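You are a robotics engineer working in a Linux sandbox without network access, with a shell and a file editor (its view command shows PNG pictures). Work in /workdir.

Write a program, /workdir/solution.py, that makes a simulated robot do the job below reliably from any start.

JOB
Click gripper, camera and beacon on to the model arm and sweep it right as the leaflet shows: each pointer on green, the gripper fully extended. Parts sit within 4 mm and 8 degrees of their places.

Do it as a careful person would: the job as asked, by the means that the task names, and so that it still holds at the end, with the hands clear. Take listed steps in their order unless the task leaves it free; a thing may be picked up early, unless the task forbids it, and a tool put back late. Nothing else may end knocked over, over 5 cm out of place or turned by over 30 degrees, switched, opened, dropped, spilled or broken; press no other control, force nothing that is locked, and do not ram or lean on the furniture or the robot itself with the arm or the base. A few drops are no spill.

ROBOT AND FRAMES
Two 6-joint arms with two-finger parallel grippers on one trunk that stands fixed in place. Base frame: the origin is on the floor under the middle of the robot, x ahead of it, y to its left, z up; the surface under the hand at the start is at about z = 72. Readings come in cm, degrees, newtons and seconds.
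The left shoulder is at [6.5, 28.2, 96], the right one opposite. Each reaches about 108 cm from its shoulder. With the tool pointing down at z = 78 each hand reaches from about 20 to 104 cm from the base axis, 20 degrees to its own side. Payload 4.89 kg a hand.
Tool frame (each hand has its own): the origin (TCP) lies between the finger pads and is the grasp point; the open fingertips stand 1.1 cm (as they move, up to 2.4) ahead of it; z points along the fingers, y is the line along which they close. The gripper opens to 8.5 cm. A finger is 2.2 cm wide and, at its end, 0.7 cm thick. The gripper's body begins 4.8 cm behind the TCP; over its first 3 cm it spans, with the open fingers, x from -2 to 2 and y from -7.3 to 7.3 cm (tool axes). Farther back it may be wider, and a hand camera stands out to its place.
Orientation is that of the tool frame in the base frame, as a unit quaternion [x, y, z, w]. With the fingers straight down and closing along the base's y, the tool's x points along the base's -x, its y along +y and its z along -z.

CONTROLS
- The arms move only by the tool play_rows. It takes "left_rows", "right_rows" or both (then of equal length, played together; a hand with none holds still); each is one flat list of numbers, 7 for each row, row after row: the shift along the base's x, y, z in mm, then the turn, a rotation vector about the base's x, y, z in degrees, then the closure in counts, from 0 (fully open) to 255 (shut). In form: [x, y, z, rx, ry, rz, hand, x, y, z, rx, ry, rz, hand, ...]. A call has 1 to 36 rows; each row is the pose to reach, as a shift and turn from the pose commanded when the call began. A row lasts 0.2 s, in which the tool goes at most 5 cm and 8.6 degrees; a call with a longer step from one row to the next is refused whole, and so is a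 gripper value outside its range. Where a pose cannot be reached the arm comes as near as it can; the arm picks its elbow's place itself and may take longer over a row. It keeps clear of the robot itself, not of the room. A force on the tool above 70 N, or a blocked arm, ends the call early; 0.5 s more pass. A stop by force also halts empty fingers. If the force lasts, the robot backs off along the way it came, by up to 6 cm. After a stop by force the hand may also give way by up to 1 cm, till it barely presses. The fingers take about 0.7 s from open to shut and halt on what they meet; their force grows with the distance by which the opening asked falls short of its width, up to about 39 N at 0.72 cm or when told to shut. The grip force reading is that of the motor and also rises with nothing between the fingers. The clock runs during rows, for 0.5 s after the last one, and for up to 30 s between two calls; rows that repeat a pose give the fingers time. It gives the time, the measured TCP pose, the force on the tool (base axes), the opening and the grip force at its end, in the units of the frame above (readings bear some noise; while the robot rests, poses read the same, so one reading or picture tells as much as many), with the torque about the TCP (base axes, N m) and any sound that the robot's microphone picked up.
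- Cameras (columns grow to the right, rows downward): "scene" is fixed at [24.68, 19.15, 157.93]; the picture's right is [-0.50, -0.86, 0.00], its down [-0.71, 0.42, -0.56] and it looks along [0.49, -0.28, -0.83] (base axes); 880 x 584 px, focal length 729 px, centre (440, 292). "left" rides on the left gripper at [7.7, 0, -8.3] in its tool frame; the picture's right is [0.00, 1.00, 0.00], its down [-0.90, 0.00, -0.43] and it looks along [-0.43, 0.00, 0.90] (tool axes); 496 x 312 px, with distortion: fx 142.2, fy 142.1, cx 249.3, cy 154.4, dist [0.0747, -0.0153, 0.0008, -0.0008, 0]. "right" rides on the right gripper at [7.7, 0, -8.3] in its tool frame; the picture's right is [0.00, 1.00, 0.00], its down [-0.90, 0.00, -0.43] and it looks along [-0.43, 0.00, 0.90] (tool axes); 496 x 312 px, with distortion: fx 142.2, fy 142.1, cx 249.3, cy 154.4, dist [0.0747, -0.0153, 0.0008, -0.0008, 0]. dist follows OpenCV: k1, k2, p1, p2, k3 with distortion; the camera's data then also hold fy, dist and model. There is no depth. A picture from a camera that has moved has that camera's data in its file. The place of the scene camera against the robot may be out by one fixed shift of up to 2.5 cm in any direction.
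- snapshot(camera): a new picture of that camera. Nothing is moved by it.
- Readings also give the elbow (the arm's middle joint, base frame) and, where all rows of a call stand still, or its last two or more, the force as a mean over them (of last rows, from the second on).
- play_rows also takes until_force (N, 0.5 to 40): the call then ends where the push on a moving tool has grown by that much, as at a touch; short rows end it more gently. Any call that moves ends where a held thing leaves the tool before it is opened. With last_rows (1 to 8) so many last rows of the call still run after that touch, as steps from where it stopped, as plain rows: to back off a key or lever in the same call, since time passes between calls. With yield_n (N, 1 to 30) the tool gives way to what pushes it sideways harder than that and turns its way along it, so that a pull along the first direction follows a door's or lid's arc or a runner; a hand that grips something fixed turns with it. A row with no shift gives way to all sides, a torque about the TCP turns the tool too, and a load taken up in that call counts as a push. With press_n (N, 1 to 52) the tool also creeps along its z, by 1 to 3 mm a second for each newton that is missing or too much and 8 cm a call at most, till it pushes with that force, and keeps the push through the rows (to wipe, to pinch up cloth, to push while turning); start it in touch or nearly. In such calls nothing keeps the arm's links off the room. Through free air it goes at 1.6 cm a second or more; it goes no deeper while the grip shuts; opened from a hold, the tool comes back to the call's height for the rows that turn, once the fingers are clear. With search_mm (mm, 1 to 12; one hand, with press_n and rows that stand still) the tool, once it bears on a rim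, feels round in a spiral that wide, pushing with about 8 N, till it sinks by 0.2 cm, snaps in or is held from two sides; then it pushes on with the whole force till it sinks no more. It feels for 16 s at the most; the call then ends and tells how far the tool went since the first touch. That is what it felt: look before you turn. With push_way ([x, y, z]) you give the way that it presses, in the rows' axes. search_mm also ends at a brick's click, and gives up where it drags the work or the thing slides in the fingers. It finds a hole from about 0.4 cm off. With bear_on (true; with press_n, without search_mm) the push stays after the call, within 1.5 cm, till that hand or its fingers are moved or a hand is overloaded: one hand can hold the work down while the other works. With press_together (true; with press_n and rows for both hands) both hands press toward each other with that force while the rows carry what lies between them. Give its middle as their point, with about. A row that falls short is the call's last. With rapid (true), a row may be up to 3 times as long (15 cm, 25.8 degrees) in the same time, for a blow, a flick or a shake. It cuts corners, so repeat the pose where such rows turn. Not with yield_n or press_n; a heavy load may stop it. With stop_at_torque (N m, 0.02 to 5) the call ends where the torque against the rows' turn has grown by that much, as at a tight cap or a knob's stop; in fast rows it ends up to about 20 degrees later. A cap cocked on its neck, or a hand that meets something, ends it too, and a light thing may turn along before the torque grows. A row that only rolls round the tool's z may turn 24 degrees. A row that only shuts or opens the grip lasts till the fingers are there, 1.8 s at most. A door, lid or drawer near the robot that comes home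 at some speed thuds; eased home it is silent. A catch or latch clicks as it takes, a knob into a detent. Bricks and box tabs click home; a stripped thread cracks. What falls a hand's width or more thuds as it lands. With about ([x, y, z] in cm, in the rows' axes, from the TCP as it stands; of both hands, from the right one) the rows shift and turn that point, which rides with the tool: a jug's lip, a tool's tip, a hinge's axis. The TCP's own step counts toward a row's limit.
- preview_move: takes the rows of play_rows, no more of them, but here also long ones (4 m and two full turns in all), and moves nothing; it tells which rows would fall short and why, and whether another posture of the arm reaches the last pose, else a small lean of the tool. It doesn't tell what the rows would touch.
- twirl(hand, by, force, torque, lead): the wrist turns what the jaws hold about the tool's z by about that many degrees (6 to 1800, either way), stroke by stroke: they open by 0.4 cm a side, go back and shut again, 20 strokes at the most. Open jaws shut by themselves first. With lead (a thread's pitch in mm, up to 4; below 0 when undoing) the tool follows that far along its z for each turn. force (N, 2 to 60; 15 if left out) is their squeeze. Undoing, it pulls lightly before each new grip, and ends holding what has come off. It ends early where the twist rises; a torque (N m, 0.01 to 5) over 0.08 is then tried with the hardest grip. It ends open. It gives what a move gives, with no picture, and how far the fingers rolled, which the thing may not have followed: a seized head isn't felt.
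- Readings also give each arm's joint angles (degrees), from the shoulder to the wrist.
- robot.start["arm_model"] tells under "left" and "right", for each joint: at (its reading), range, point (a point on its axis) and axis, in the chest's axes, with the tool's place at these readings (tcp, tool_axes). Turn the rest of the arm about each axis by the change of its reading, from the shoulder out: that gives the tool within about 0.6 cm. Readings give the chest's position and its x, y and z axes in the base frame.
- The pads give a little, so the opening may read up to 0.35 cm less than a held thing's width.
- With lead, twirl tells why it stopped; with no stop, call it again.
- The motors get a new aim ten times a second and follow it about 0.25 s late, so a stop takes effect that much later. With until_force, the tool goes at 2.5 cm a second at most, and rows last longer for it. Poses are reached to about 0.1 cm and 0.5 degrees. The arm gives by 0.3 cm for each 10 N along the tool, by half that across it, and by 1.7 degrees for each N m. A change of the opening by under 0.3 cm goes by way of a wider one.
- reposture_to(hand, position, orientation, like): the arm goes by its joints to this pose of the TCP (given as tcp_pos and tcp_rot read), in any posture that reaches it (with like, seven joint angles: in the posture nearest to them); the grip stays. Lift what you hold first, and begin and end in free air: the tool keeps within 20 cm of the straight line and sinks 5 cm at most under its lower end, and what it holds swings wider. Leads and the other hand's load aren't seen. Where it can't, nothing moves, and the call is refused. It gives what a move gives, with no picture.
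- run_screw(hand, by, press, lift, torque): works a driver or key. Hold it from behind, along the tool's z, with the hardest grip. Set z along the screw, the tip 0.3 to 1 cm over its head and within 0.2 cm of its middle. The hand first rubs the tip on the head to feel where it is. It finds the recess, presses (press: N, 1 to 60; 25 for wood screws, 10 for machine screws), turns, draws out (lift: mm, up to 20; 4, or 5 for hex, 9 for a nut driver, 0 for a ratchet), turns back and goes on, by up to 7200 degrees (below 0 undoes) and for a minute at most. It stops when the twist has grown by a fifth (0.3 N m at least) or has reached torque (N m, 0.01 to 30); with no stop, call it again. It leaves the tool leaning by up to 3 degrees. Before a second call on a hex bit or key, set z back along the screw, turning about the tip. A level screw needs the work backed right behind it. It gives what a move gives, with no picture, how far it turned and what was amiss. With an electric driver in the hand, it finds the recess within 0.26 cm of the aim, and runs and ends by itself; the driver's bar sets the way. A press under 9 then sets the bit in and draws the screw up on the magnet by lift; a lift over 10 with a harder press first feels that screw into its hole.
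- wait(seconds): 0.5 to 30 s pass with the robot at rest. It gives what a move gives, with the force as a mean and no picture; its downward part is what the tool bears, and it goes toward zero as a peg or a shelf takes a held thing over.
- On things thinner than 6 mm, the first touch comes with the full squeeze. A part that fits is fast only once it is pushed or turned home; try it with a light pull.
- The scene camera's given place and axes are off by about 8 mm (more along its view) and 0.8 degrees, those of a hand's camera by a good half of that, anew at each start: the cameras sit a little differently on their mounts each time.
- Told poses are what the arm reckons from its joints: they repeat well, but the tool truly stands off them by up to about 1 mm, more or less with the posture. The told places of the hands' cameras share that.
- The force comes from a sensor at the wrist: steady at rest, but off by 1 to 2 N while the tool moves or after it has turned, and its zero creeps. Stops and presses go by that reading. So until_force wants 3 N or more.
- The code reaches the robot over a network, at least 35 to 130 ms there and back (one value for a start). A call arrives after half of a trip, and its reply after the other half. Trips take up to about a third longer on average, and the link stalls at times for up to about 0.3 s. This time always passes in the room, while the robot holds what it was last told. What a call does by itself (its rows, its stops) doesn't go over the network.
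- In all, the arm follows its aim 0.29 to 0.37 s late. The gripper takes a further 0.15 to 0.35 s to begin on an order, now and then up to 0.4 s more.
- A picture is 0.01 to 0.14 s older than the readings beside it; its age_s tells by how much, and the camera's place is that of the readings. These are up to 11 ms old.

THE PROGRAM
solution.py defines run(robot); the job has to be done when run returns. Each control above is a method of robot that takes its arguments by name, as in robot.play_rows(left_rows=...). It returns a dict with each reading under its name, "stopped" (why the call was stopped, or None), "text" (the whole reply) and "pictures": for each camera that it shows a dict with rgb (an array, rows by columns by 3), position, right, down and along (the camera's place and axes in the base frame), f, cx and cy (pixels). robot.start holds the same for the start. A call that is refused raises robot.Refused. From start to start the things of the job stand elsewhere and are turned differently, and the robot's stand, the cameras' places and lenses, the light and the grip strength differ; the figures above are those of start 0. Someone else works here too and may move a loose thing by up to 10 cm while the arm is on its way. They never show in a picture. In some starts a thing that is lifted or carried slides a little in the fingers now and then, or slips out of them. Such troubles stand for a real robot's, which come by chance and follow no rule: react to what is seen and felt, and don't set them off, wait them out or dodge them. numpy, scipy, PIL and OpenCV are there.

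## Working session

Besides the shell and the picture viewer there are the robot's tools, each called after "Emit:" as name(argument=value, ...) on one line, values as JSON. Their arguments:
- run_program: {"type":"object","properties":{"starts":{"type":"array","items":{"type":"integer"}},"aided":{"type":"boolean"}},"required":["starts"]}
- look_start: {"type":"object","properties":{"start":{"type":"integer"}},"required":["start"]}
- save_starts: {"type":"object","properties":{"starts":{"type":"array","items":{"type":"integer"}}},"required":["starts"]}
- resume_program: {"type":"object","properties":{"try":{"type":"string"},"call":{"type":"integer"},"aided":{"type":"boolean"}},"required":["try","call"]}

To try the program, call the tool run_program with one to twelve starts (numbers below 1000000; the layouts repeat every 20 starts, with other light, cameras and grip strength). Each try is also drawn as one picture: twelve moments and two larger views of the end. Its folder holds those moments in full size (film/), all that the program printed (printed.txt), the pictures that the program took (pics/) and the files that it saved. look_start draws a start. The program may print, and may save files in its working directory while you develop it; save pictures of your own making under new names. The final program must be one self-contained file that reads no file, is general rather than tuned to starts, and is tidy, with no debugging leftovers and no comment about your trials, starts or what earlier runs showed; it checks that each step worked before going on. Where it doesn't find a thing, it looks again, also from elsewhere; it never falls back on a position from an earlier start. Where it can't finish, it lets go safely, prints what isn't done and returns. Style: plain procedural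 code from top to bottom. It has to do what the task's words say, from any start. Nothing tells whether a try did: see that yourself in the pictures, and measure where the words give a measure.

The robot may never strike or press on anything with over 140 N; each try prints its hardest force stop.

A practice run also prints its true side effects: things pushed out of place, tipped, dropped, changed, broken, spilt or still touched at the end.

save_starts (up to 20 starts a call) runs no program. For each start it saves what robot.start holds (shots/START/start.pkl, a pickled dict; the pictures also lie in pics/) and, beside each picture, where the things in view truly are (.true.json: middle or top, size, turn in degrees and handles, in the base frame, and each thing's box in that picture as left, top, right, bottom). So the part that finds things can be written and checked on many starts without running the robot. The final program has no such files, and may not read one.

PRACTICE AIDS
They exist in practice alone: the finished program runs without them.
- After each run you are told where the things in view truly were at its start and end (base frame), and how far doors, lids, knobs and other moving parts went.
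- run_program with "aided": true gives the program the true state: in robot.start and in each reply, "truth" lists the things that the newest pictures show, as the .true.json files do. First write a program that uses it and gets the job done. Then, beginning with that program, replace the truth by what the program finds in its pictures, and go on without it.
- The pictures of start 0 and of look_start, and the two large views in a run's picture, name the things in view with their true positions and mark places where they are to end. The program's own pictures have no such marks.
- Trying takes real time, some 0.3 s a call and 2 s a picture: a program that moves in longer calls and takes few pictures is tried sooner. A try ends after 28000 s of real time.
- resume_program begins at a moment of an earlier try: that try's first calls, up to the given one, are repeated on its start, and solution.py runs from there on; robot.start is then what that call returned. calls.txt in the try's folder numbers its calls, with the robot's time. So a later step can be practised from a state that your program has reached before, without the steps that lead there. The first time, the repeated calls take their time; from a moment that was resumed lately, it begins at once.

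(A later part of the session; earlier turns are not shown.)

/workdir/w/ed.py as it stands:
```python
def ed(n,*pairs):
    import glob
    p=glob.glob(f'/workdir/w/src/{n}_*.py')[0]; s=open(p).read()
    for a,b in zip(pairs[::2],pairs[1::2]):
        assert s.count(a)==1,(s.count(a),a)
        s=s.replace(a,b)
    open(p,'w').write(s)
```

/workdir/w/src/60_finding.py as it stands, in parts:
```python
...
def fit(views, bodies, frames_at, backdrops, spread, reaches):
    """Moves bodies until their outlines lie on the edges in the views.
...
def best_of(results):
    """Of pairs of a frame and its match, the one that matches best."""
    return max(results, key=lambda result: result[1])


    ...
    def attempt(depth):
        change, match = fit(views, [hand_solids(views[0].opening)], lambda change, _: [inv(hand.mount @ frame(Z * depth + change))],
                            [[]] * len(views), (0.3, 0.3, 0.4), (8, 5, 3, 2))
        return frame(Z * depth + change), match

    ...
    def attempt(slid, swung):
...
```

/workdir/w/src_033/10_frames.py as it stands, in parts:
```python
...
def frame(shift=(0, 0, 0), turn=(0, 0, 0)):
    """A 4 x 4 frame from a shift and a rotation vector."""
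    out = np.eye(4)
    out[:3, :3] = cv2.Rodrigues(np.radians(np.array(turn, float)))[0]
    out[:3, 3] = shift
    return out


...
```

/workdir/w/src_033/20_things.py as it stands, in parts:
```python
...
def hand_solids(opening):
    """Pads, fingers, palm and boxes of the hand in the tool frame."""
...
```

```bash
cd /workdir/w; cat m2.py; cat dry.py; cat show.py; cat hooks.py; ls /workdir; ls /workdir/runs 2>/dev/null | tail -20
```

```text
"""survey + calibration offline, with extra mount errors"""
from rp import *
import pickle,sys,time
g=load('99'); G=SimpleNamespace(**g); keep=[]; watch(g,keep); rng=np.random.default_rng(1)
for run in sys.argv[2:]:
    run=tuple(map(int,run.split(','))); E=entries(run); start=next(E)[2]; snaps=[]; op=8.5
    for n,k,r in E:
        if n=='snapshot': snaps.append(r['pictures'][k['camera']])
        if len(snaps)==14: break
    ref=None
    for trial in range(int(sys.argv[1])):
        cell=G.begin(SimpleNamespace(start=start)); hand=cell.hand=cell.hands['left']
        D=np.eye(4) if ref is None else ref[0]@np.linalg.inv(G.frame(rng.normal(0,1,3)*[.45,.45,0]+[0,0,rng.choice([-1,1])*rng.uniform(1,2.4)],rng.normal(0,.7,3)))
        hand.mount=hand.mount@D; V=[G.make_view(hand,p) for p in snaps]
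        for v in V: v.told=v.told@D
        t=time.time(); G.fit_pads(hand,V[:8]); t=time.time()-t; e0=hand.mount_error[:3,3]; m0=max(k.match for k in keep[-7:])
        a=G.find_model(cell,V[:8]); b0=cell.base[:3,3] if a else 0; m1=keep[-1].match
        r=a and G.fit_mount(cell,hand,V[8:]); m2=keep[-1].match; M=D@hand.mount_error; b1=cell.base[:3,3]
        r2=a and G.fit_mount(cell,hand,V[8:]); m3=keep[-1].match; M2=D@hand.mount_error
        if ref is None: ref=(M2,cell.base[:3,3])
        print(run,'true',(np.linalg.inv(D)@ref[0])[:3,3],'pads',e0,'%.2f %.1fs'%(m0,t),'far',b0-ref[1],'%.2f'%m1,'| 1st',(M-ref[0])[:3,3],b1-ref[1],'%.2f'%m2,'| 2nd',(M2-ref[0])[:3,3],'%.2f'%m3,'' if r else 'FAIL',flush=True); keep.clear()
"""kinematic dry run of the whole program with perfect perception"""
from rp import *
import pickle,time,sys,traceback
from plan_test import setup,g,G
from scipy.spatial.transform import Rotation as R
cases=[]
def install(cell,log):
    def follow(cell,hand,tools,**k):
        tools=list(tools); log['rows']+=len(tools)+1; log['calls']+=1+len(tools)//26
        hand.aim=hand.tool=tools[-1]; op=8.53-0.0336*hand.closure
        hand.opening=max(op,log.get('w',0)) if hand.closure>250 else op
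        cell.reply={'heard':'snap' if hand.held and np.linalg.norm((hand.tool@hand.hold-G.seat_of(cell,hand.held))[:3,3])<.3 else None,'stopped':None}; G.listen(cell,hand)
        if (G.posture(hand.arm,np.array(tools))[:,2]==0).any(): log['o']+=' UNREACH '
        return True
    g['follow']=follow
    def snap(cell,hand): log['calls']+=1; return SimpleNamespace(told=hand.tool@hand.mount)
    g['snapshot']=snap
    g['fit_model']=g['measure_model']=lambda *a:True
    def mount(cell,hand,v): hand.calibrated=True; return True
    g['fit_mount']=mount
    g['fit_part']=lambda cell,name,pose,*a:(pose,.8)
    g['fit_hold']=lambda *a:None
    g['find_spots']=lambda cell,name,v:[cell.loose[name][:3,3]]
    g['fit_resting']=lambda cell,name,s,v:(cell.loose[name],.8)
    g['find_model']=lambda *a:True
    g['find_leaflet']=lambda *a:None
    g['take_stock']=lambda cell:(G.park(cell,cell.hands['right']),G.survey(cell))
    def spots(cell,name):
        pts=np.array([(x,y,72.) for x in range(54,84,2) for y in range(-20,31,2)])
        gaps=G.least_gap(pts[:,None]+G.Z*1.1,3,G.standing_model(cell)+G.loose_solids(cell,name)+cell.leaflet)
        sc=np.minimum(gaps,3.5)-np.linalg.norm(pts[:,:2]-G.carry(cell.base,G.BESIDE)[:2],axis=1)/6; out=[]
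        for _ in range(5):
            out.append(pts[sc.argmax()]); sc[np.linalg.norm(pts-out[-1],axis=1)<7]=-99
        return out
    g['free_spots']=spots
    def pick(cell,n,pl):
        log['w']=pl.width; r=G.pick_up(cell,n,pl); log['o']+=f"{n[0]}{pl.hand.side[0]}{np.degrees(np.arccos(-pl.grasp[2,2])):.0f}{'' if r else '!'} "; return r
    g['pick_up']=pick
    def stroke(cell,j,pl):
        log['w']=pl.width; j0=cell.joints; G.stroke(cell,j,pl); cell.joints=cell.joints if cell.joints is j0 else np.where(np.arange(5)==G.JOINTS.index(j),pl.end-(G.OVERRUN*np.sign(pl.end-j0))[G.JOINTS.index(j)],cell.joints); log['o']+=f"{j[:2]}{pl.hand.side[0]}>{pl.end:.0f} "
    g['stroke']=stroke
    def shift(cell,n):
        log['w']=2; r=G.shift_part(cell,n); log['o']+='SHIFT ' if r else 'noshift '; return r
    g['shift_part']=shift
    def route(cell,hand,goal,m):
        t=time.process_time(); r=G.route(cell,hand,goal,m); t=time.process_time()-t; log['rt']+=t
        if r and hand.held: log['o']+='(z%.0f/%d) '%(max(x[2,3] for x in r),len(r))
        if t>1 or (r is None and m<1):
            log['o']+=f"[{'FAIL' if r is None else 'slow'} {t:.1f} m{m}] "
            cases.append((log['s'],G.obstacles(cell)+hand.neighbour,G.load_balls(hand),hand.arm,hand.aim,goal))
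        return r
    g['route']=route
if __name__=='__main__':
  mode=sys.argv[1]
  for s in map(int,sys.argv[2:]):
    cell=setup(s%20); log=dict(rows=0,calls=0,o='',rt=0,s=s); install(cell,log); t=time.process_time(); rng=np.random.default_rng(s); cell.random=np.random.default_rng(s)
    if mode=='one':
        names=list(G.PARTS); k=rng.choice([0,0,1,1,2]); cell.seated=names[:k]; cell.latched.update(dict.fromkeys(cell.seated,True))
        for n in cell.seated: del cell.loose[n]
    if mode=='slid':
        cell.seated=['gripper']; cell.latched['gripper']=True; del cell.loose['gripper']; cell.joints=cell.joints+[0,0,0,0,rng.choice([1.3,3])]
    elif mode!='plain':
        for n in G.PARTS if mode=='drop' else [names[k]]:
            while True:
                c=cell.loose[n][:3,3] if rng.random()<.4 else G.seat_of(cell,n)[:3,3]
                spot=np.r_[c[:2]+rng.normal(0,4,2),72]; ps=G.resting_poses(n,spot,rng.choice([0,90,90,90,90,180] if n!='beacon' else [0,90,90]))
                p=ps[rng.integers(len(ps))]
                if abs(p[2,2])<.5 and min(abs(p[2,0]),abs(p[2,1]))>.3: continue
                if G.least_gap(G.carry(p,G.corners_of(n)),0,G.standing_model(cell)+G.loose_solids(cell,n)+cell.leaflet)>.05: break
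            cell.loose[n]=p; log['o']+=f"{n[0]}@{(p[:2,3]-cell.base[:2,3]).round()}/{np.degrees(np.arccos(p[2,2])):.0f} "
    try:
        if mode=='one': g['take_stock'](cell); g['click_on'](cell,names[k])
        else: g['work'](cell); g['clear_hands'](cell)
    except G.Stuck as e: log['o']+='STUCK '+str(e)
    print(s,log['o'],len(G.undone(cell)),'rows',log['rows'],'calls',log['calls'],'cpu %.0f route %.0f'%(time.process_time()-t,log['rt']),flush=True)
    pickle.dump(cases,open(f'cases_{mode}_{sys.argv[2]}.pkl','wb'))
import sys,numpy as np
from devrun import entries
from load import load
from types import SimpleNamespace
from scipy.spatial.transform import Rotation as R
np.set_printoptions(precision=2,suppress=True,linewidth=220)
a=sys.argv; run=tuple(map(int,a[1].split(','))); run=run if len(run)>1 else run[0]
lo,hi=int(a[2]),int(a[3])
for i,(n,k,r) in enumerate(entries(run)):
    if lo<=i<=hi:
        side='left' if 'left_rows' in k or k.get('camera')=='left' else 'right'
        if 't' not in r: print(i,n); continue
        T={t['name']:t for t in r.get('truth') or []}
        j=[T[x]['now'] if x in T else None for x in ('turret','upper arm','forearm','wrist','slide')] if T else ''
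        rows=np.reshape(k.get(side+'_rows',[]),(-1,7))
        print(i,n[:5],side[0],len(rows),rows[-1,6] if len(rows) else '',k.get('until_force',''),'t%.0f'%r['t'],np.array(r[side+'_tcp_pos']),R.from_quat(r[side+'_tcp_rot']).as_matrix()[:,2],'F',np.array(r[side+'_ft_force']),'M',np.array(r[side+'_moment']),r[side+'_opening'],r[side+'_finger_force'],(r.get('stopped') or '')[:40],r.get('heard') or '',j)
import time,traceback,sys,numpy as np
from types import SimpleNamespace
NAMES={'gripper':'model gripper','camera':'model camera','beacon':'beacon'}
def install(g,rec,verbose=True,drop=False):
    np.set_printoptions(precision=2,suppress=True,linewidth=200)
    G=SimpleNamespace(**g); last=SimpleNamespace(match=0,t0=time.process_time())
    def wrap(name,after=None,before=None):
        f=g[name]
        def w(*a,**k):
            pre=before(*a,**k) if before else None
            r=f(*a,**k)
            if after: after(r,pre,*a,**k)
            return r
        g[name]=w
    def P(*a): print(f'[{rec.n}]',*a,flush=True)
    def tj():
        T=rec.truth
        try: return np.array([T['turret']['now'],T['upper arm']['now']+90,T['forearm']['now'],T['wrist']['now'],T['slide']['now']])
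        except KeyError: return None
    def merr(cell):
        j=tj()
        if j is None: return f'{cell.base[:3,3]} {cell.joints}'
        return f"db{cell.base[:3,3]-(rec.truth['turret']['pivot'][:2]+[72])} yaw{np.degrees(np.arctan2(cell.base[1,0],cell.base[0,0])):.1f} j{j} dj{cell.joints-j}"
    def perr(name,pose):
        t=rec.truth.get(NAMES[name])
        if not t: return str(pose[:3,3])
        h={'gripper':2.2,'camera':1.9,'beacon':1.9}[name]
        return f"d{G.carry(pose,G.Z*h)-t['centre']} dyaw{(np.degrees(np.arctan2(pose[1,0],pose[0,0]))-t['yaw']+90)%180-90:.0f} tilt{np.degrees(np.arccos(min(1,pose[2,2]))):.0f}/{t['tilt']}"
    wrap('fit',lambda r,*a:setattr(last,'match',round(float(r[1]),2)))
    wrap('fit_mount',lambda r,p,cell,hand,v:(verbose or last.match<.6) and P('mount',hand.side,r,last.match,hand.mount_error[:3,3],merr(cell)))
    wrap('survey',lambda r,p,cell:(verbose or rec.n>25) and P('survey',cell.leaflet[0].centre))
    wrap('locate',lambda r,p,cell,n:(verbose or cell.matches[n]<.56) and P('locate',n,round(cell.matches[n],2),perr(n,cell.loose[n])))
    wrap('look_at_part',lambda r,p,cell,n,gs:r or P('  not at',gs[:3,3]))
    wrap('still_there',lambda r,p,cell,n:(verbose or not r or last.match<.33) and P('  there',r,last.match,perr(n,cell.loose[n])))
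    wrap('pick_up',lambda r,p,cell,n,pl:P('pick',n,r,pl.hand.side,'w',pl.width,pl.hand.opening,'tilt%.0f'%np.degrees(np.arccos(-pl.grasp[2,2]))))
    def hold(r,p,cell,hand,v):
        d=G.difference(p,hand.hold)
        if verbose or np.linalg.norm(d[0])>.12 or abs(d[1][1])>2: P('  hold',d[0],d[1][1].round(1),perr(hand.held,hand.tool@hand.hold))
    wrap('fit_hold',hold,lambda cell,hand,v:hand.hold)
    wrap('fit_model',lambda r,p,cell,views,*a:(bool(r)==(len(a)>2 and a[0]==.4) or (verbose and len(views)==1)) and P('  model',r,len(views),last.match,merr(cell) if cell.base is not None else ''))
    wrap('look_at_model',lambda r,p,cell,*a,**k:verbose and P('look',last.match,merr(cell)))
    log=[]
    def fol(r,p,cell,hand,tools,**k):
        d=G.difference(tools[-1],hand.tool); log.append((d[0],hand.force,hand.opening,d[1]))
    wrap('follow',fol)
    def push(r,p,cell,hand,home,way):
        if verbose or r or len(log)>4: P('push',r,hand.side,G.difference(home,hand.tool)[0],'Fz',[round(float((l[1]-p)@way),1) for l in log],'F',log[-1][1]-p if log else '')
    wrap('push_home',push,lambda cell,hand,*a:(log.clear(),hand.force)[1])
    wrap('shift_part',lambda r,p,cell,n:P('shift',n,r,cell.hand.side,cell.loose[n][:3,3]))
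    wrap('look_at_seat',lambda r,p,cell,n:P('  on seat?',n,r,last.match))
    wrap('set_down',lambda r,p,cell,hand,pose:r and P('set_down',pose[:3,3]))
    last.tf=-1
    def trav(r,p,cell,hand,goal,*a):
        if not r and last.tf!=rec.n and not a: last.tf=rec.n; P('  travel failed',hand.side,goal[:3,3],hand.tool[:3,3])
    wrap('travel',trav)
    def seat(r,p,cell,n,*v):
        if verbose or n not in cell.seated or last.match<.5: P('seat',n,n in cell.seated,last.match,perr(n,G.seat_of(cell,n)))
    wrap('check_seat',seat)
    def stroke(r,p,cell,j,pl):
        if verbose or j=='slide' or len(log)<6 or max(np.linalg.norm(l[1]-log[2][1]) for l in log[3:])>12: P('stroke',j,pl.hand.side,round(pl.end,1),'op',[l[2] for l in log[3:-2]][::2],'dF',[int(np.linalg.norm(l[1]-log[2][1])) for l in log[3:]] if len(log)>3 else log)
    wrap('stroke',stroke,lambda *a:log.clear())
    wrap('set_joint',lambda r,p,cell,j,*a:verbose or p==rec.n or P(j,cell.hand.side[0],cell.joints.round(1)),lambda *a:rec.n)
    def keep(cell,*a):
        import pickle,os
        d=dict(vars(cell)); d['robot']=None; d['overview']=[]; d['reply']=None
        pickle.dump(d,open(os.path.join(getattr(rec,'dir','.') if 'dir' in vars(rec) else '.',f'cell_{rec.n}.pkl'),'wb'))
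    for n in ('click_on','set_joint','inspect'): wrap(n,None,keep)
    wrap('clear_hands',lambda r,p,cell:P('end',merr(cell),cell.seated,'cpu',round(time.process_time()-last.t0)))
    def rest(r,p,cell,n,spot,views):
        import pickle
        if 'dir' not in vars(rec):
            d=dict(vars(cell)); d['robot']=None; d['overview']=[]; d['reply']=None
            with open('rest.pkl','ab') as f: pickle.dump((rec.n,SimpleNamespace(**d),n,spot,views,rec.truth.get(NAMES[n]),r),f)
    wrap('fit_resting',rest)
    if drop:
        f0=g['follow']; done=set(); rng=np.random.default_rng(int(abs(rec.start['left_tcp_pos'][0])*100)+drop)
        mode={n:rng.choice(['way','way','end','seat']) for n in NAMES}
        def follow(cell,hand,tools,**k):
            tools=list(tools); n=hand.held
            if n and n not in done and (len(tools)>15 if mode[n]!='seat' else np.linalg.norm((tools[-1]@hand.hold)[:3,3]-G.seat_of(cell,n)[:3,3])<2):
                done.add(n); cut=len(tools) if mode[n]=='seat' else int(len(tools)*(rng.uniform(.15,.8) if mode[n]=='way' else rng.uniform(.8,1)))
                f0(cell,hand,tools[:cut]); G.set_opening(hand,hand.opening+1); f0(cell,hand,[hand.aim]*4)
                if mode[n]=='seat': f0(cell,hand,G.straight(hand.aim,G.frame(G.Z*3.5)@hand.aim))
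                hand.closure=255; f0(cell,hand,[hand.aim]*4); P('TEST DROP',n,mode[n],hand.tool[:3,3],hand.opening)
                return False
            return f0(cell,hand,tools,**k)
        g['follow']=follow
pics
runs
shots
solution.py
start0
w
029_start205
030_start205
031_start0
031_start10
031_start5
031_start6
032_start0
032_start10
032_start5
032_start6
033_start205
033_start210
033_start211
033_start212
033_start213
033_start214
033_start215
033_start216
033_start217
033_start218
```

```bash
cd /workdir/runs; for s in 205 210 211 212 213 214 215 216 217 218; do echo "== $s"; grep -E "stroke slide|\] (turret|elbow|wrist|shoulder|slide) |end |Done|Not done|Stopped" 033_start$s/printed.txt | cut -c1-170; done; ls 033_start213
```

```text
== 205
[212] turret l [-0.1 -0.1  0.2 90.2  0. ]
[230] elbow l [-0.1 -0.2 46.4 89.7 -0. ]
[265] wrist l [ 0.   0.1 43.5 44.3  0. ]
[301] shoulder r [ -3.1 104.7  43.1  44.   -0.1]
[311] stroke slide right 3.6 op [2.38, 2.38] dF [0, 3, 4, 5, 0, 1]
[318] slide r [ -0.2 106.7  43.   41.9   2.9]
[350] end [77.53 -3.79 71.98] [  0.14 106.16  43.34  42.02   2.97] ['gripper', 'camera', 'beacon'] cpu 55
Done.
== 210
[142] turret l [ 0.  -0.1  0.2 90.   0. ]
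[160] elbow l [ 0.2  0.2 46.8 89.8 -0. ]
[179] wrist l [-0.   0.2 46.  44.6  0.1]
[216] shoulder r [ -0.7 104.2  45.8  44.9  -0. ]
[226] stroke slide right 3.6 op [2.38, 2.38] dF [1, 4, 4, 5, 1, 0]
[234] slide r [ -0.2 105.9  45.9  42.8   2.9]
[265] end [77.48 -3.58 72.  ] [ -0.38 105.98  45.81  42.89   2.92] ['gripper', 'camera', 'beacon'] cpu 35
Done.
== 211
[187] turret l [-14.8  -0.2   0.1  89.5  -0. ]
[220] turret r [-44.6   0.3  -0.1  89.2   0.1]
[314] turret r [-1.1 -0.3  0.3 88.9  0. ]
[332] elbow r [-0.9  1.1 46.3 88.3 -0.1]
[351] wrist r [-0.3  0.6 43.5 46.9  0.3]
[373] shoulder r [ -2.1 105.5  43.4  45.6  -0. ]
[383] stroke slide right 3.6 op [2.37, 2.37] dF [1, 4, 5, 8, 1, 1]
[392] slide r [  0.3 107.6  43.5  43.6   3. ]
[423] end [ 72.58 -18.78  72.  ] [  0.36 107.6   43.43  43.89   2.96] ['gripper', 'camera', 'beacon'] cpu 58
Done.
== 212
[187] turret l [-0.1 -0.2  0.1 90.5  0.1]
[206] elbow l [ 0.1  0.1 46.7 89.6 -0.1]
[224] wrist l [-0.   0.1 45.1 45.5  0.1]
[261] shoulder l [  0.2 104.5  44.9  45.5  -0. ]
[291] stroke slide right 3.6 op [2.35, 2.35] dF [3, 4, 4, 7, 0, 1]
[299] slide r [  0.3 106.1  45.1  43.4   2.9]
[332] end [72.51  1.38 72.05] [  0.01 106.08  45.17  43.34   2.92] ['gripper', 'camera', 'beacon'] cpu 53
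Done.
== 213
[134] turret l [ 0.2 -0.2  0.3 89.7  0. ]
[152] elbow l [-0.1 -0.  47.  89.4 -0. ]
[168] wrist l [-0.2 -0.2 45.3 44.4  0.1]
[208] shoulder l [  0.  104.6  45.5  44.1  -0. ]
[237] stroke slide right 3.6 op [2.37, 2.37] dF [0, 3, 4, 5, 0, 1]
[245] slide r [ -0.2 106.8  45.2  42.    3. ]
[280] end [77.5   1.38 72.07] [ -0.35 106.81  45.22  41.69   2.9 ] ['gripper', 'camera', 'beacon'] cpu 38
[305] stroke slide right 3.6 op [2.39] dF [0, 6, 0, 0]
[313] slide r [  0.1 108.5  45.2  40.2   3. ]
[344] end [77.48  1.41 72.07] [  0.01 108.52  45.1   40.22   3.  ] ['gripper', 'camera', 'beacon'] cpu 51
[376] wrist r [ -0.  108.5  45.4  46.    2.9]
[392] shoulder r [ -0.2 105.3  45.6  46.    2.9]
[401] stroke slide right 3.6 op [2.39] dF [0, 5, 0, 0]
[409] slide r [ -0.4 106.8  45.6  44.6   3. ]
[442] end [77.49  1.38 72.08] [ -0.31 106.83  45.62  44.63   2.94] ['gripper', 'camera', 'beacon'] cpu 69
Done.
== 214
[138] turret l [-0.  -0.2  0.1 90.6  0.1]
[157] elbow l [-0.1  0.3 46.5 89.8 -0.1]
[173] wrist l [ 0.   0.  46.2 43.6  0.1]
[210] shoulder r [ -1.6 104.5  45.9  43.7  -0.1]
[220] stroke slide right 3.6 op [2.42, 2.42] dF [0, 4, 4, 7, 0, 1]
[226] slide r [ -0.  106.5  45.9  41.8   3. ]
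[257] end [72.57 -3.75 72.01] [  0.02 106.51  46.04  41.56   2.92] ['gripper', 'camera', 'beacon'] cpu 33
[288] wrist r [ -0.3 106.5  46.1  48.2   2.9]
[296] stroke slide right 3.6 op [2.42] dF [1, 7, 0, 0]
[304] slide r [ -0.  107.8  46.4  45.2   2.9]
[335] end [72.58 -3.73 72.  ] [ -0.07 107.78  46.55  45.06   2.94] ['gripper', 'camera', 'beacon'] cpu 44
Done.
== 215
[187] turret l [ 0.  -0.1 -0.  90.8  0.1]
[207] elbow l [-0.   0.3 46.7 89.5 -0.1]
[223] wrist l [ 0.1  0.4 44.7 45.5  0.1]
[262] shoulder r [ -2.8 104.7  44.5  45.9   0.1]
[273] stroke slide right 3.6 op [2.42, 2.42] dF [1, 3, 4, 5, 1, 1]
[281] slide r [ -0.2 106.2  44.7  43.8   2.9]
[315] end [ 67.56 -13.79  72.01] [ -0.11 106.35  44.63  43.65   2.93] ['gripper', 'camera', 'beacon'] cpu 42
Done.
== 216
Stopped: the left camera does not make out the model
[117] end [75.81 -3.58 72.24] [-45.05  -0.37   0.2   89.08   0.06] [] cpu 16
Stopped: the left camera does not make out the model
[233] end [75.79 -3.57 72.27] [-45.05  -0.41   0.22  89.16   0.07] [] cpu 28
Stopped: the left camera does not make out the model
[347] end [75.81 -3.56 72.25] [-44.99  -0.34   0.25  89.15   0.08] [] cpu 41
Stopped: the left camera does not make out the model
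[459] end [75.82 -3.54 72.26] [-47.01  -0.52   0.29  89.35   0.07] [] cpu 56
[639] turret l [-0.3 -0.1  0.3 89.   0. ]
[656] elbow l [-0.2  0.9 44.6 89.9 -0. ]
[674] wrist l [-0.3  0.2 44.2 43.4  0.2]
[712] shoulder r [ -1.2 105.1  44.6  43.6   0. ]
[722] stroke slide right 3.6 op [2.42, 2.42] dF [0, 4, 4, 7, 0, 0]
[730] slide r [  0.4 106.7  44.9  41.2   3.1]
[761] end [77.49 -3.81 72.04] [  0.11 106.32  45.09  41.27   2.98] ['gripper', 'camera', 'beacon'] cpu 95
Not done: the wrist is not set
== 217
[141] turret l [-0.1 -0.2  0.1 90.3  0.1]
[162] elbow l [-0.2  0.  46.8 89.3 -0.1]
[181] wrist l [-0.1  0.1 45.5 45.7  0.1]
[219] shoulder r [ -1.4 104.9  45.   46.1   0. ]
[229] stroke slide right 3.6 op [2.4, 2.4] dF [0, 5, 4, 5, 0, 0]
[238] slide r [ -0.2 106.5  45.   44.3   2.9]
[270] end [ 72.53 -13.78  72.08] [ -0.12 106.34  45.23  44.3    3.  ] ['gripper', 'camera', 'beacon'] cpu 34
Done.
== 218
[139] turret l [-0.1 -0.1 -0.  90.3  0.1]
[158] elbow l [ 0.2  0.2 46.7 89.2 -0.1]
[175] wrist l [-0.  -0.  45.5 45.5  0.1]
[213] shoulder r [ -1.4 104.8  45.3  45.6  -0. ]
[223] stroke slide right 3.6 op [2.37, 2.37] dF [0, 3, 3, 7, 0, 0]
[229] slide r [ -0.2 106.5  45.5  43.1   2.9]
[261] end [72.42 -3.7  71.99] [ -0.31 106.52  45.58  43.03   2.92] ['gripper', 'camera', 'beacon'] cpu 36
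Done.
calls.txt
cell_118.pkl
cell_134.pkl
cell_152.pkl
cell_168.pkl
cell_208.pkl
cell_245.pkl
cell_296.pkl
cell_313.pkl
cell_32.pkl
cell_360.pkl
cell_376.pkl
cell_392.pkl
cell_409.pkl
cell_61.pkl
cell_89.pkl
film
film.png
log.pkl
pics
printed.txt
rest.pkl
solution.py
```

View /workdir/w/dials.png

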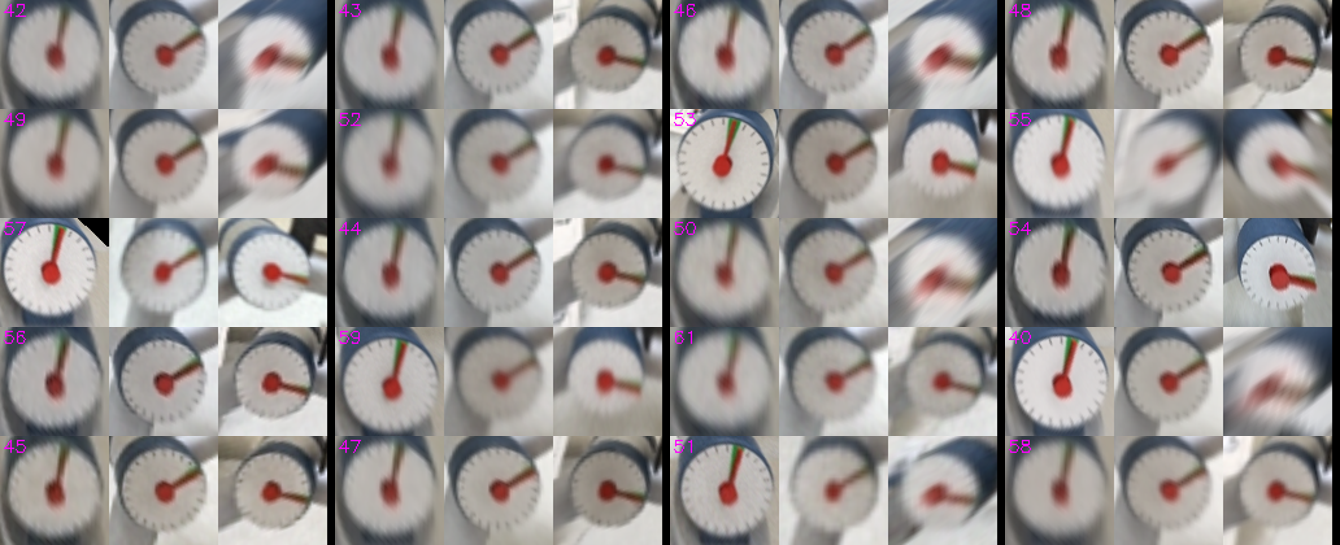

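View /workdir/w/leaf0.png

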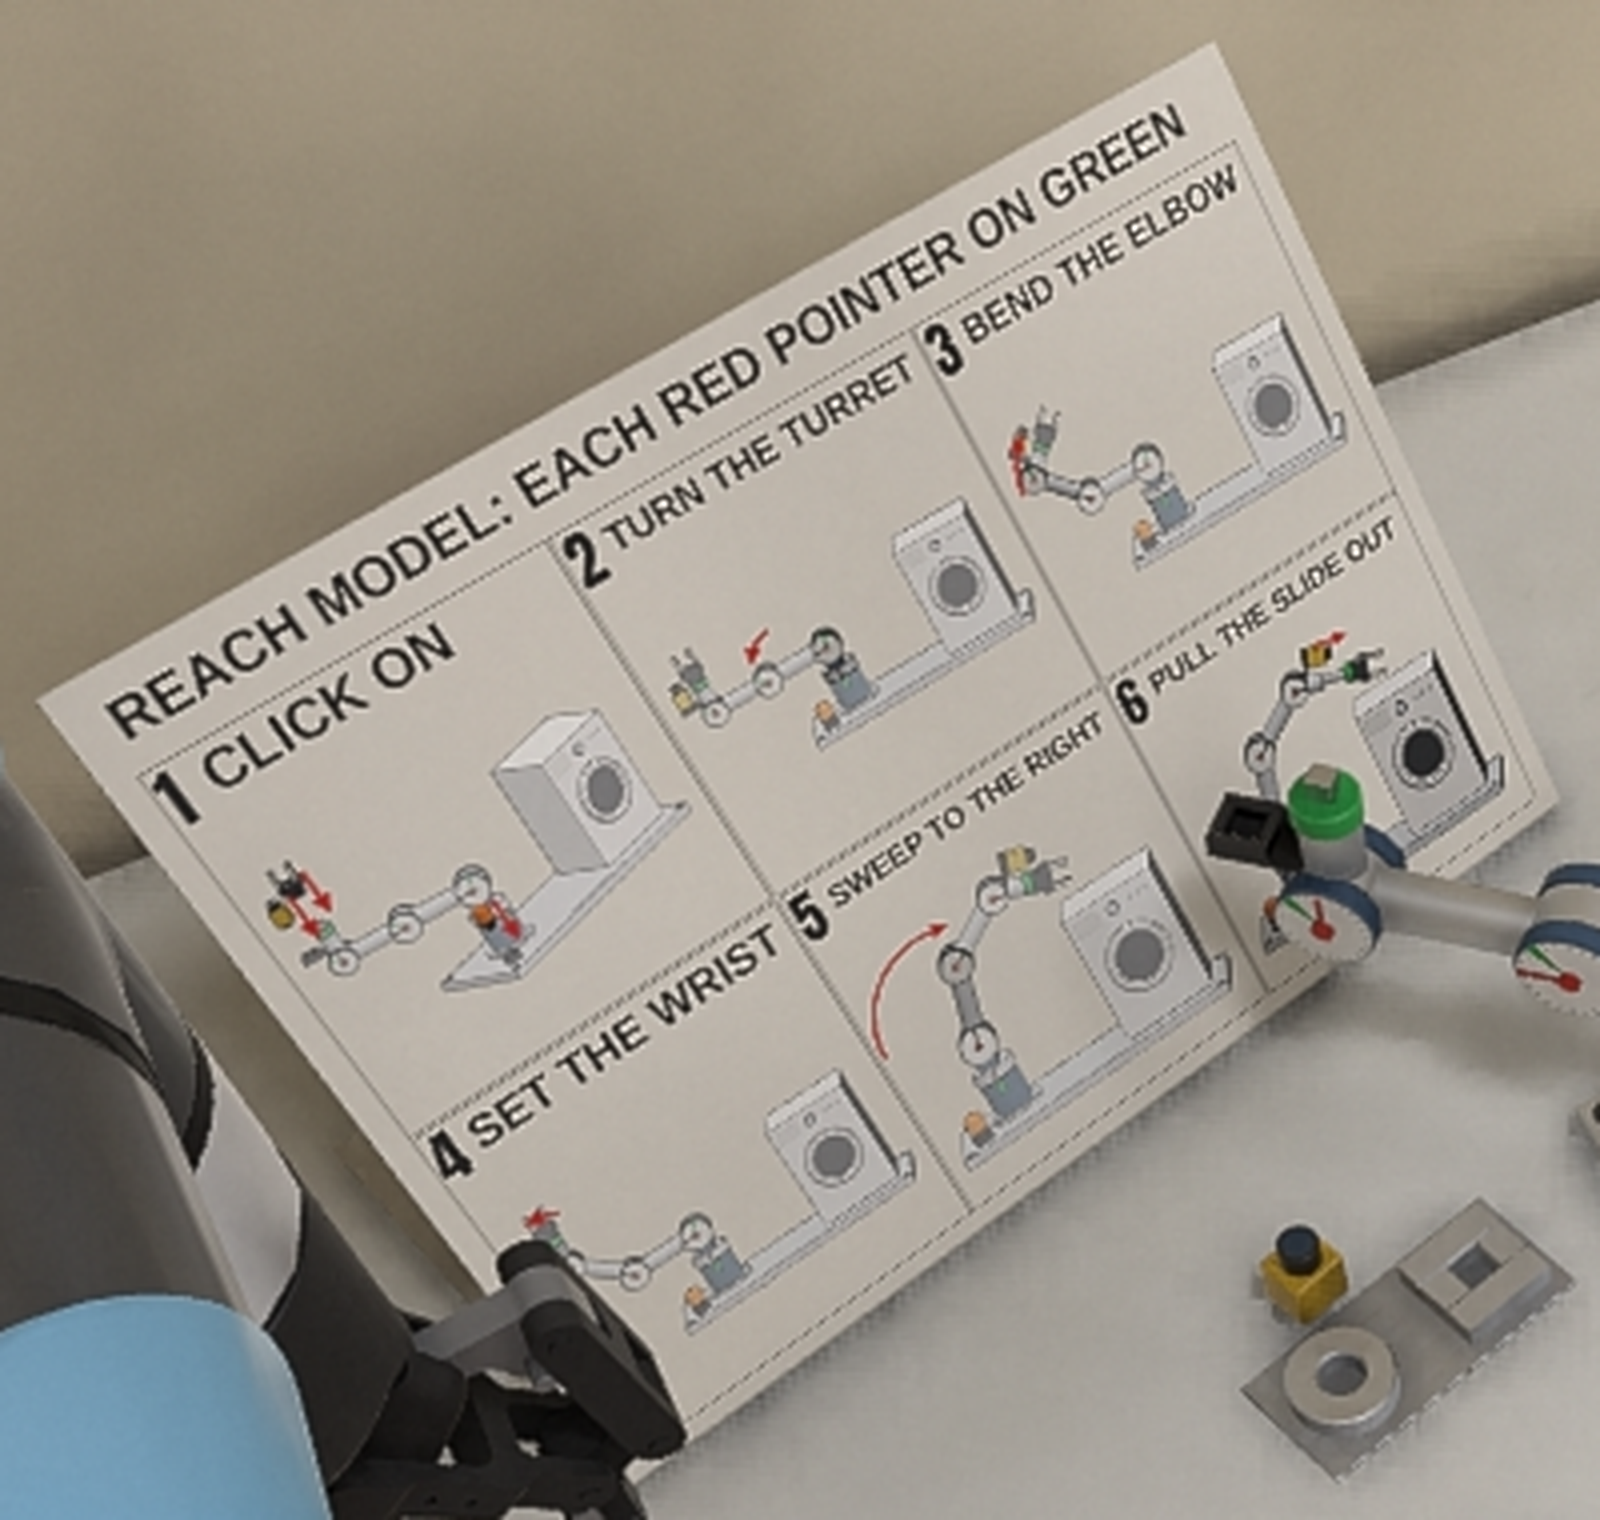

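```bash
cd /workdir/w; export OMP_NUM_THREADS=1 OPENBLAS_NUM_THREADS=1
python - <<'E'
from ed import ed
ed('60','''    def attempt(depth):
        change, match = fit(views, [hand_solids(views[0].opening)], lambda change, _: [inv(hand.mount @ frame(Z * depth + change))],
                            [[]] * len(views), (0.3, 0.3, 0.4), (8, 5, 3, 2))
        return frame(Z * depth + change), match

    error, match = best_of(map(attempt, np.linspace(-2.4, 2.4, 7)))
''','''    def attempt(guess):
        change, match = fit(views, [hand_solids(views[0].opening)], lambda change, _: [inv(hand.mount @ frame(guess + change))],
                            [[]] * len(views), (0.3, 0.3, 0.4), (8, 5, 3, 2))
        return frame(guess + change), match

    guesses = product((0 * X, X, -X, Y, -Y), np.linspace(-2.4, 2.4, 7))
    error, match = best_of(attempt(0.7 * aside + Z * depth) for aside, depth in guesses)
''')
E
(timeout 550 python m2.py 6 33,216 33,211 33,210 > o1.txt 2>&1 &  timeout 550 python m2.py 6 33,215 33,213 33,217 > o2.txt 2>&1; wait); cut -c1-230 o1.txt o2.txt
```

```text
(33, 216) true [-0.07  0.29  1.66] pads [-0.09  0.3   1.66] 0.68 2.6s far [-0.1  -0.02  0.07] 0.78 | 1st [ 0.  0. -0.] [-0.  0.  0.] 0.77 | 2nd [0. 0. 0.] 0.77 
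(33, 216) true [0.16 0.37 1.44] pads [0.04 0.33 1.47] 0.68 2.6s far [0.13 0.16 0.18] 0.63 | 1st [-0.  0. -0.] [ 0. -0.  0.] 0.77 | 2nd [-0. -0.  0.] 0.77 
(33, 216) true [0.16 0.13 1.75] pads [0.17 0.2  1.73] 0.62 3.6s far [-0.22  0.18 -0.29] 0.71 | 1st [ 0.    0.01 -0.01] [-0. -0.  0.] 0.77 | 2nd [-0. -0.  0.] 0.77 
(33, 216) true [0.27 0.02 1.37] pads [-0.57 -0.5  -0.44] 0.61 2.7s far [-1.78 -0.83  0.59] 0.34 | 1st [-0.86 -0.52 -1.8 ] [-1.78 -0.83  0.59] 0.27 | 2nd [-0.86 -0.52 -1.8 ] 0.27 FAIL
(33, 216) true [ 0.45 -1.22 -1.76] pads [ 0.46 -1.18 -1.76] 0.70 2.5s far [-0.2  -0.02 -0.01] 0.83 | 1st [ 0.  0. -0.] [-0.  0.  0.] 0.77 | 2nd [-0. -0.  0.] 0.77 
(33, 216) true [ 0.95 -0.5  -2.28] pads [ 1.02 -0.49 -2.41] 0.18 2.1s far [ 0.3   0.35 -0.55] 0.38 | 1st [ 0.   -0.01  0.01] [ 0.  0. -0.] 0.78 | 2nd [ 0.    0.01 -0.01] 0.77 
(33, 211) true [-0.11 -0.1   0.53] pads [-0.12 -0.14  0.58] 0.67 2.7s far [0.12 0.13 0.05] 0.67 | 1st [ 0.  0. -0.] [-0.  0.  0.] 0.71 | 2nd [0. 0. 0.] 0.71 
(33, 211) true [0.08 0.05 1.83] pads [ 0.78 -0.71 -0.44] 0.64 2.7s far [-2.15  0.98  0.1 ] 0.30 | 1st [ 0.68 -0.75 -2.28] [-2.15  0.98  0.1 ] 0.26 | 2nd [ 0.68 -0.75 -2.28] 0.26 FAIL
(33, 211) true [0.04 0.02 1.96] pads [-0.12 -0.01  2.  ] 0.64 2.7s far [0.12 0.43 0.59] 0.37 | 1st [-0.01  0.    0.  ] [ 0.01 -0.01  0.  ] 0.71 | 2nd [-0. -0.  0.] 0.71 
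(33, 211) true [-0.23  0.4   2.21] pads [ 0.46 -0.36 -0.1 ] 0.66 2.8s far [-1.97  0.98 -0.1 ] 0.29 | 1st [ 0.65 -0.74 -2.32] [-1.97  0.98 -0.1 ] 0.26 | 2nd [ 0.65 -0.74 -2.32] 0.26 FAIL
(33, 211) true [ 0.02  0.12 -1.39] pads [-0.01  0.07 -1.19] 0.58 2.5s far [-0.17  0.08  0.36] 0.45 | 1st [-0.    0.   -0.01] [-0.    0.    0.01] 0.71 | 2nd [-0. -0.  0.] 0.71 
(33, 211) true [-0.74  0.11  2.25] pads [-0.09 -0.41  0.76] 0.57 2.7s far [-2.    0.43  0.22] 0.33 | 1st [ 0.67 -0.5  -1.49] [-2.    0.43  0.22] 0.25 | 2nd [ 0.67 -0.5  -1.49] 0.25 FAIL
(33, 210) true [0.15 0.46 1.11] pads [0.12 0.47 1.11] 0.41 2.6s far [-0.1   0.06  0.03] 0.78 | 1st [-0.  0. -0.] [ 0. -0.  0.] 0.79 | 2nd [0. 0. 0.] 0.79 
(33, 210) true [ 0.4  -0.16 -1.92] pads [ 0.55 -0.36 -1.65] 0.61 2.5s far [ 0.42  0.13 -0.77] 0.43 | 1st [ 0.01  0.   -0.  ] [-0.  0. -0.] 0.79 | 2nd [ 0.  0. -0.] 0.79 
(33, 210) true [-0.54  0.4   1.23] pads [ 0.17 -0.18 -0.43] 0.66 2.6s far [-1.9   0.49  0.27] 0.44 | 1st [ 0.72 -0.58 -1.65] [-1.9   0.49  0.27] 0.33 | 2nd [ 0.72 -0.58 -1.65] 0.33 FAIL
(33, 210) true [0.39 0.12 1.59] pads [0.37 0.34 1.5 ] 0.53 2.5s far [-0.79  0.09 -0.2 ] 0.68 | 1st [-0.  0. -0.] [-0. -0. -0.] 0.79 | 2nd [-0.  0. -0.] 0.79 
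(33, 210) true [-0.64  0.15 -2.21] pads [-0.65  0.05 -2.02] 0.48 2.3s far [-0.18 -0.27  0.3 ] 0.44 | 1st [-0.  0. -0.] [ 0. -0.  0.] 0.79 | 2nd [-0.  0. -0.] 0.79 
(33, 210) true [ 0.17 -0.39 -1.36] pads [ 0.2  -0.32 -1.38] 0.70 2.5s far [-0.29  0.03 -0.11] 0.83 | 1st [ 0.  0. -0.] [-0.  0. -0.] 0.79 | 2nd [ 0.  0. -0.] 0.79 
(33, 215) true [ 0.5  -0.2  -0.13] pads [ 0.76 -0.5  -0.73] 0.65 2.7s far [-0.64  0.3   0.07] 0.53 | 1st [ 0.   -0.03 -0.  ] [ 0.01 -0.01  0.  ] 0.74 | 2nd [0. 0. 0.] 0.74 
(33, 215) true [0.16 0.37 1.44] pads [0.32 0.05 0.8 ] 0.67 2.7s far [-0.41  0.34  0.23] 0.54 | 1st [-0.02 -0.03  0.01] [ 0.02 -0.02  0.  ] 0.74 | 2nd [ 0. -0. -0.] 0.74 
(33, 215) true [0.16 0.13 1.75] pads [ 0.44 -0.03  1.11] 0.63 2.9s far [-0.97  0.42  0.08] 0.52 | 1st [ 0.   -0.03  0.  ] [ 0.01 -0.01 -0.  ] 0.74 | 2nd [ 0. -0.  0.] 0.74 
(33, 215) true [0.27 0.02 1.37] pads [ 0.41 -0.32  0.81] 0.60 2.8s far [-0.58  0.24  0.42] 0.47 | 1st [-0.02 -0.02  0.01] [ 0.01 -0.02  0.  ] 0.74 | 2nd [-0. -0.  0.] 0.74 
(33, 215) true [ 0.45 -1.22 -1.76] pads [ 0.46 -1.19 -1.71] 0.65 2.5s far [-0.23 -0.    0.09] 0.75 | 1st [ 0.02  0.   -0.01] [-0.01  0.01 -0.  ] 0.74 | 2nd [ 0.  0. -0.] 0.74 
(33, 215) true [ 0.95 -0.5  -2.28] pads [ 1.02 -0.48 -2.4 ] 0.21 2.5s far [ 0.09  0.23 -0.59] 0.41 | 1st [-0.   -0.01  0.01] [ 0. -0. -0.] 0.75 | 2nd [ 0. -0.  0.] 0.74 
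(33, 213) true [0.38 0.06 0.19] pads [0.4  0.01 0.24] 0.69 2.6s far [0.08 0.04 0.03] 0.83 | 1st [ 0. -0. -0.] [-0.  0. -0.] 0.78 | 2nd [0. 0. 0.] 0.78 
(33, 213) true [0.08 0.05 1.83] pads [-0.04  0.07  1.84] 0.71 2.7s far [-0.08  0.26 -0.06] 0.71 | 1st [-0. -0. -0.] [ 0. -0.  0.] 0.78 | 2nd [-0.  0. -0.] 0.78 
(33, 213) true [0.04 0.02 1.96] pads [ 0.59 -0.66  0.26] 0.64 3.0s far [-1.73  0.67  0.31] 0.35 | 1st [ 0.52 -0.68 -1.7 ] [-1.73  0.67  0.31] 0.31 | 2nd [ 0.52 -0.68 -1.7 ] 0.31 FAIL
(33, 213) true [-0.23  0.4   2.21] pads [-0.36  0.41  2.22] 0.66 2.8s far [-0.04  0.39 -0.1 ] 0.70 | 1st [-0. -0. -0.] [ 0. -0.  0.] 0.78 | 2nd [-0.  0.  0.] 0.78 
(33, 213) true [ 0.02  0.12 -1.39] pads [ 0.01  0.09 -1.24] 0.62 2.8s far [-0.29 -0.23  0.02] 0.49 | 1st [-0.    0.   -0.01] [-0.  0.  0.] 0.77 | 2nd [-0. -0. -0.] 0.78 
(33, 213) true [-0.74  0.11  2.25] pads [-0.65  0.12  2.39] 0.60 2.7s far [-0.41 -0.28 -0.1 ] 0.63 | 1st [ 0.  0. -0.] [-0.  0. -0.] 0.77 | 2nd [-0.  0. -0.] 0.78 
(33, 217) true [ 0.84 -0.8  -1.86] pads [ 0.84 -0.8  -1.86] 0.67 3.5s far [0. 0. 0.] 0.39 | 1st [0. 0. 0.] [0. 0. 0.] 0.46 | 2nd [0. 0. 0.] 0.46 FAIL
(33, 217) true [ 0.4  -0.16 -1.92] pads [ 0.23  0.07 -0.94] 0.65 2.6s far [ 1.41 -0.34 -0.86] 0.27 | 1st [-0.68  0.68  1.52] [ 1.69 -0.5  -0.21] 0.77 | 2nd [-0.7   0.7   1.51] 0.77 
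(33, 217) true [-0.54  0.4   1.23] pads [ 0.6  -0.61 -1.78] 0.64 2.9s far [-3.33  1.02  0.52] 0.35 | 1st [ 1.15 -1.01 -3.  ] [-3.33  1.02  0.52] 0.21 | 2nd [ 1.15 -1.01 -3.  ] 0.21 FAIL
(33, 217) true [0.39 0.12 1.59] pads [-0.24  1.    3.08] 0.53 2.6s far [ 1.03 -0.54 -0.12] 0.68 | 1st [-0.69  0.71  1.51] [ 1.69 -0.5  -0.2 ] 0.77 | 2nd [-0.7   0.7   1.52] 0.77 
(33, 217) true [-0.64  0.15 -2.21] pads [-0.64  0.09 -2.06] 0.63 2.4s far [ 0.13 -0.48  0.12] 0.28 | 1st [-0.62  0.59  1.45] [ 1.68 -0.5  -0.21] 0.72 | 2nd [-0.7   0.7   1.52] 0.77 
(33, 217) true [ 0.17 -0.39 -1.36] pads [-0.39  0.3   0.2 ] 0.66 2.5s far [ 1.45 -0.63 -0.11] 0.74 | 1st [-0.69  0.7   1.51] [ 1.69 -0.5  -0.2 ] 0.77 | 2nd [-0.7   0.7   1.52] 0.77 
```

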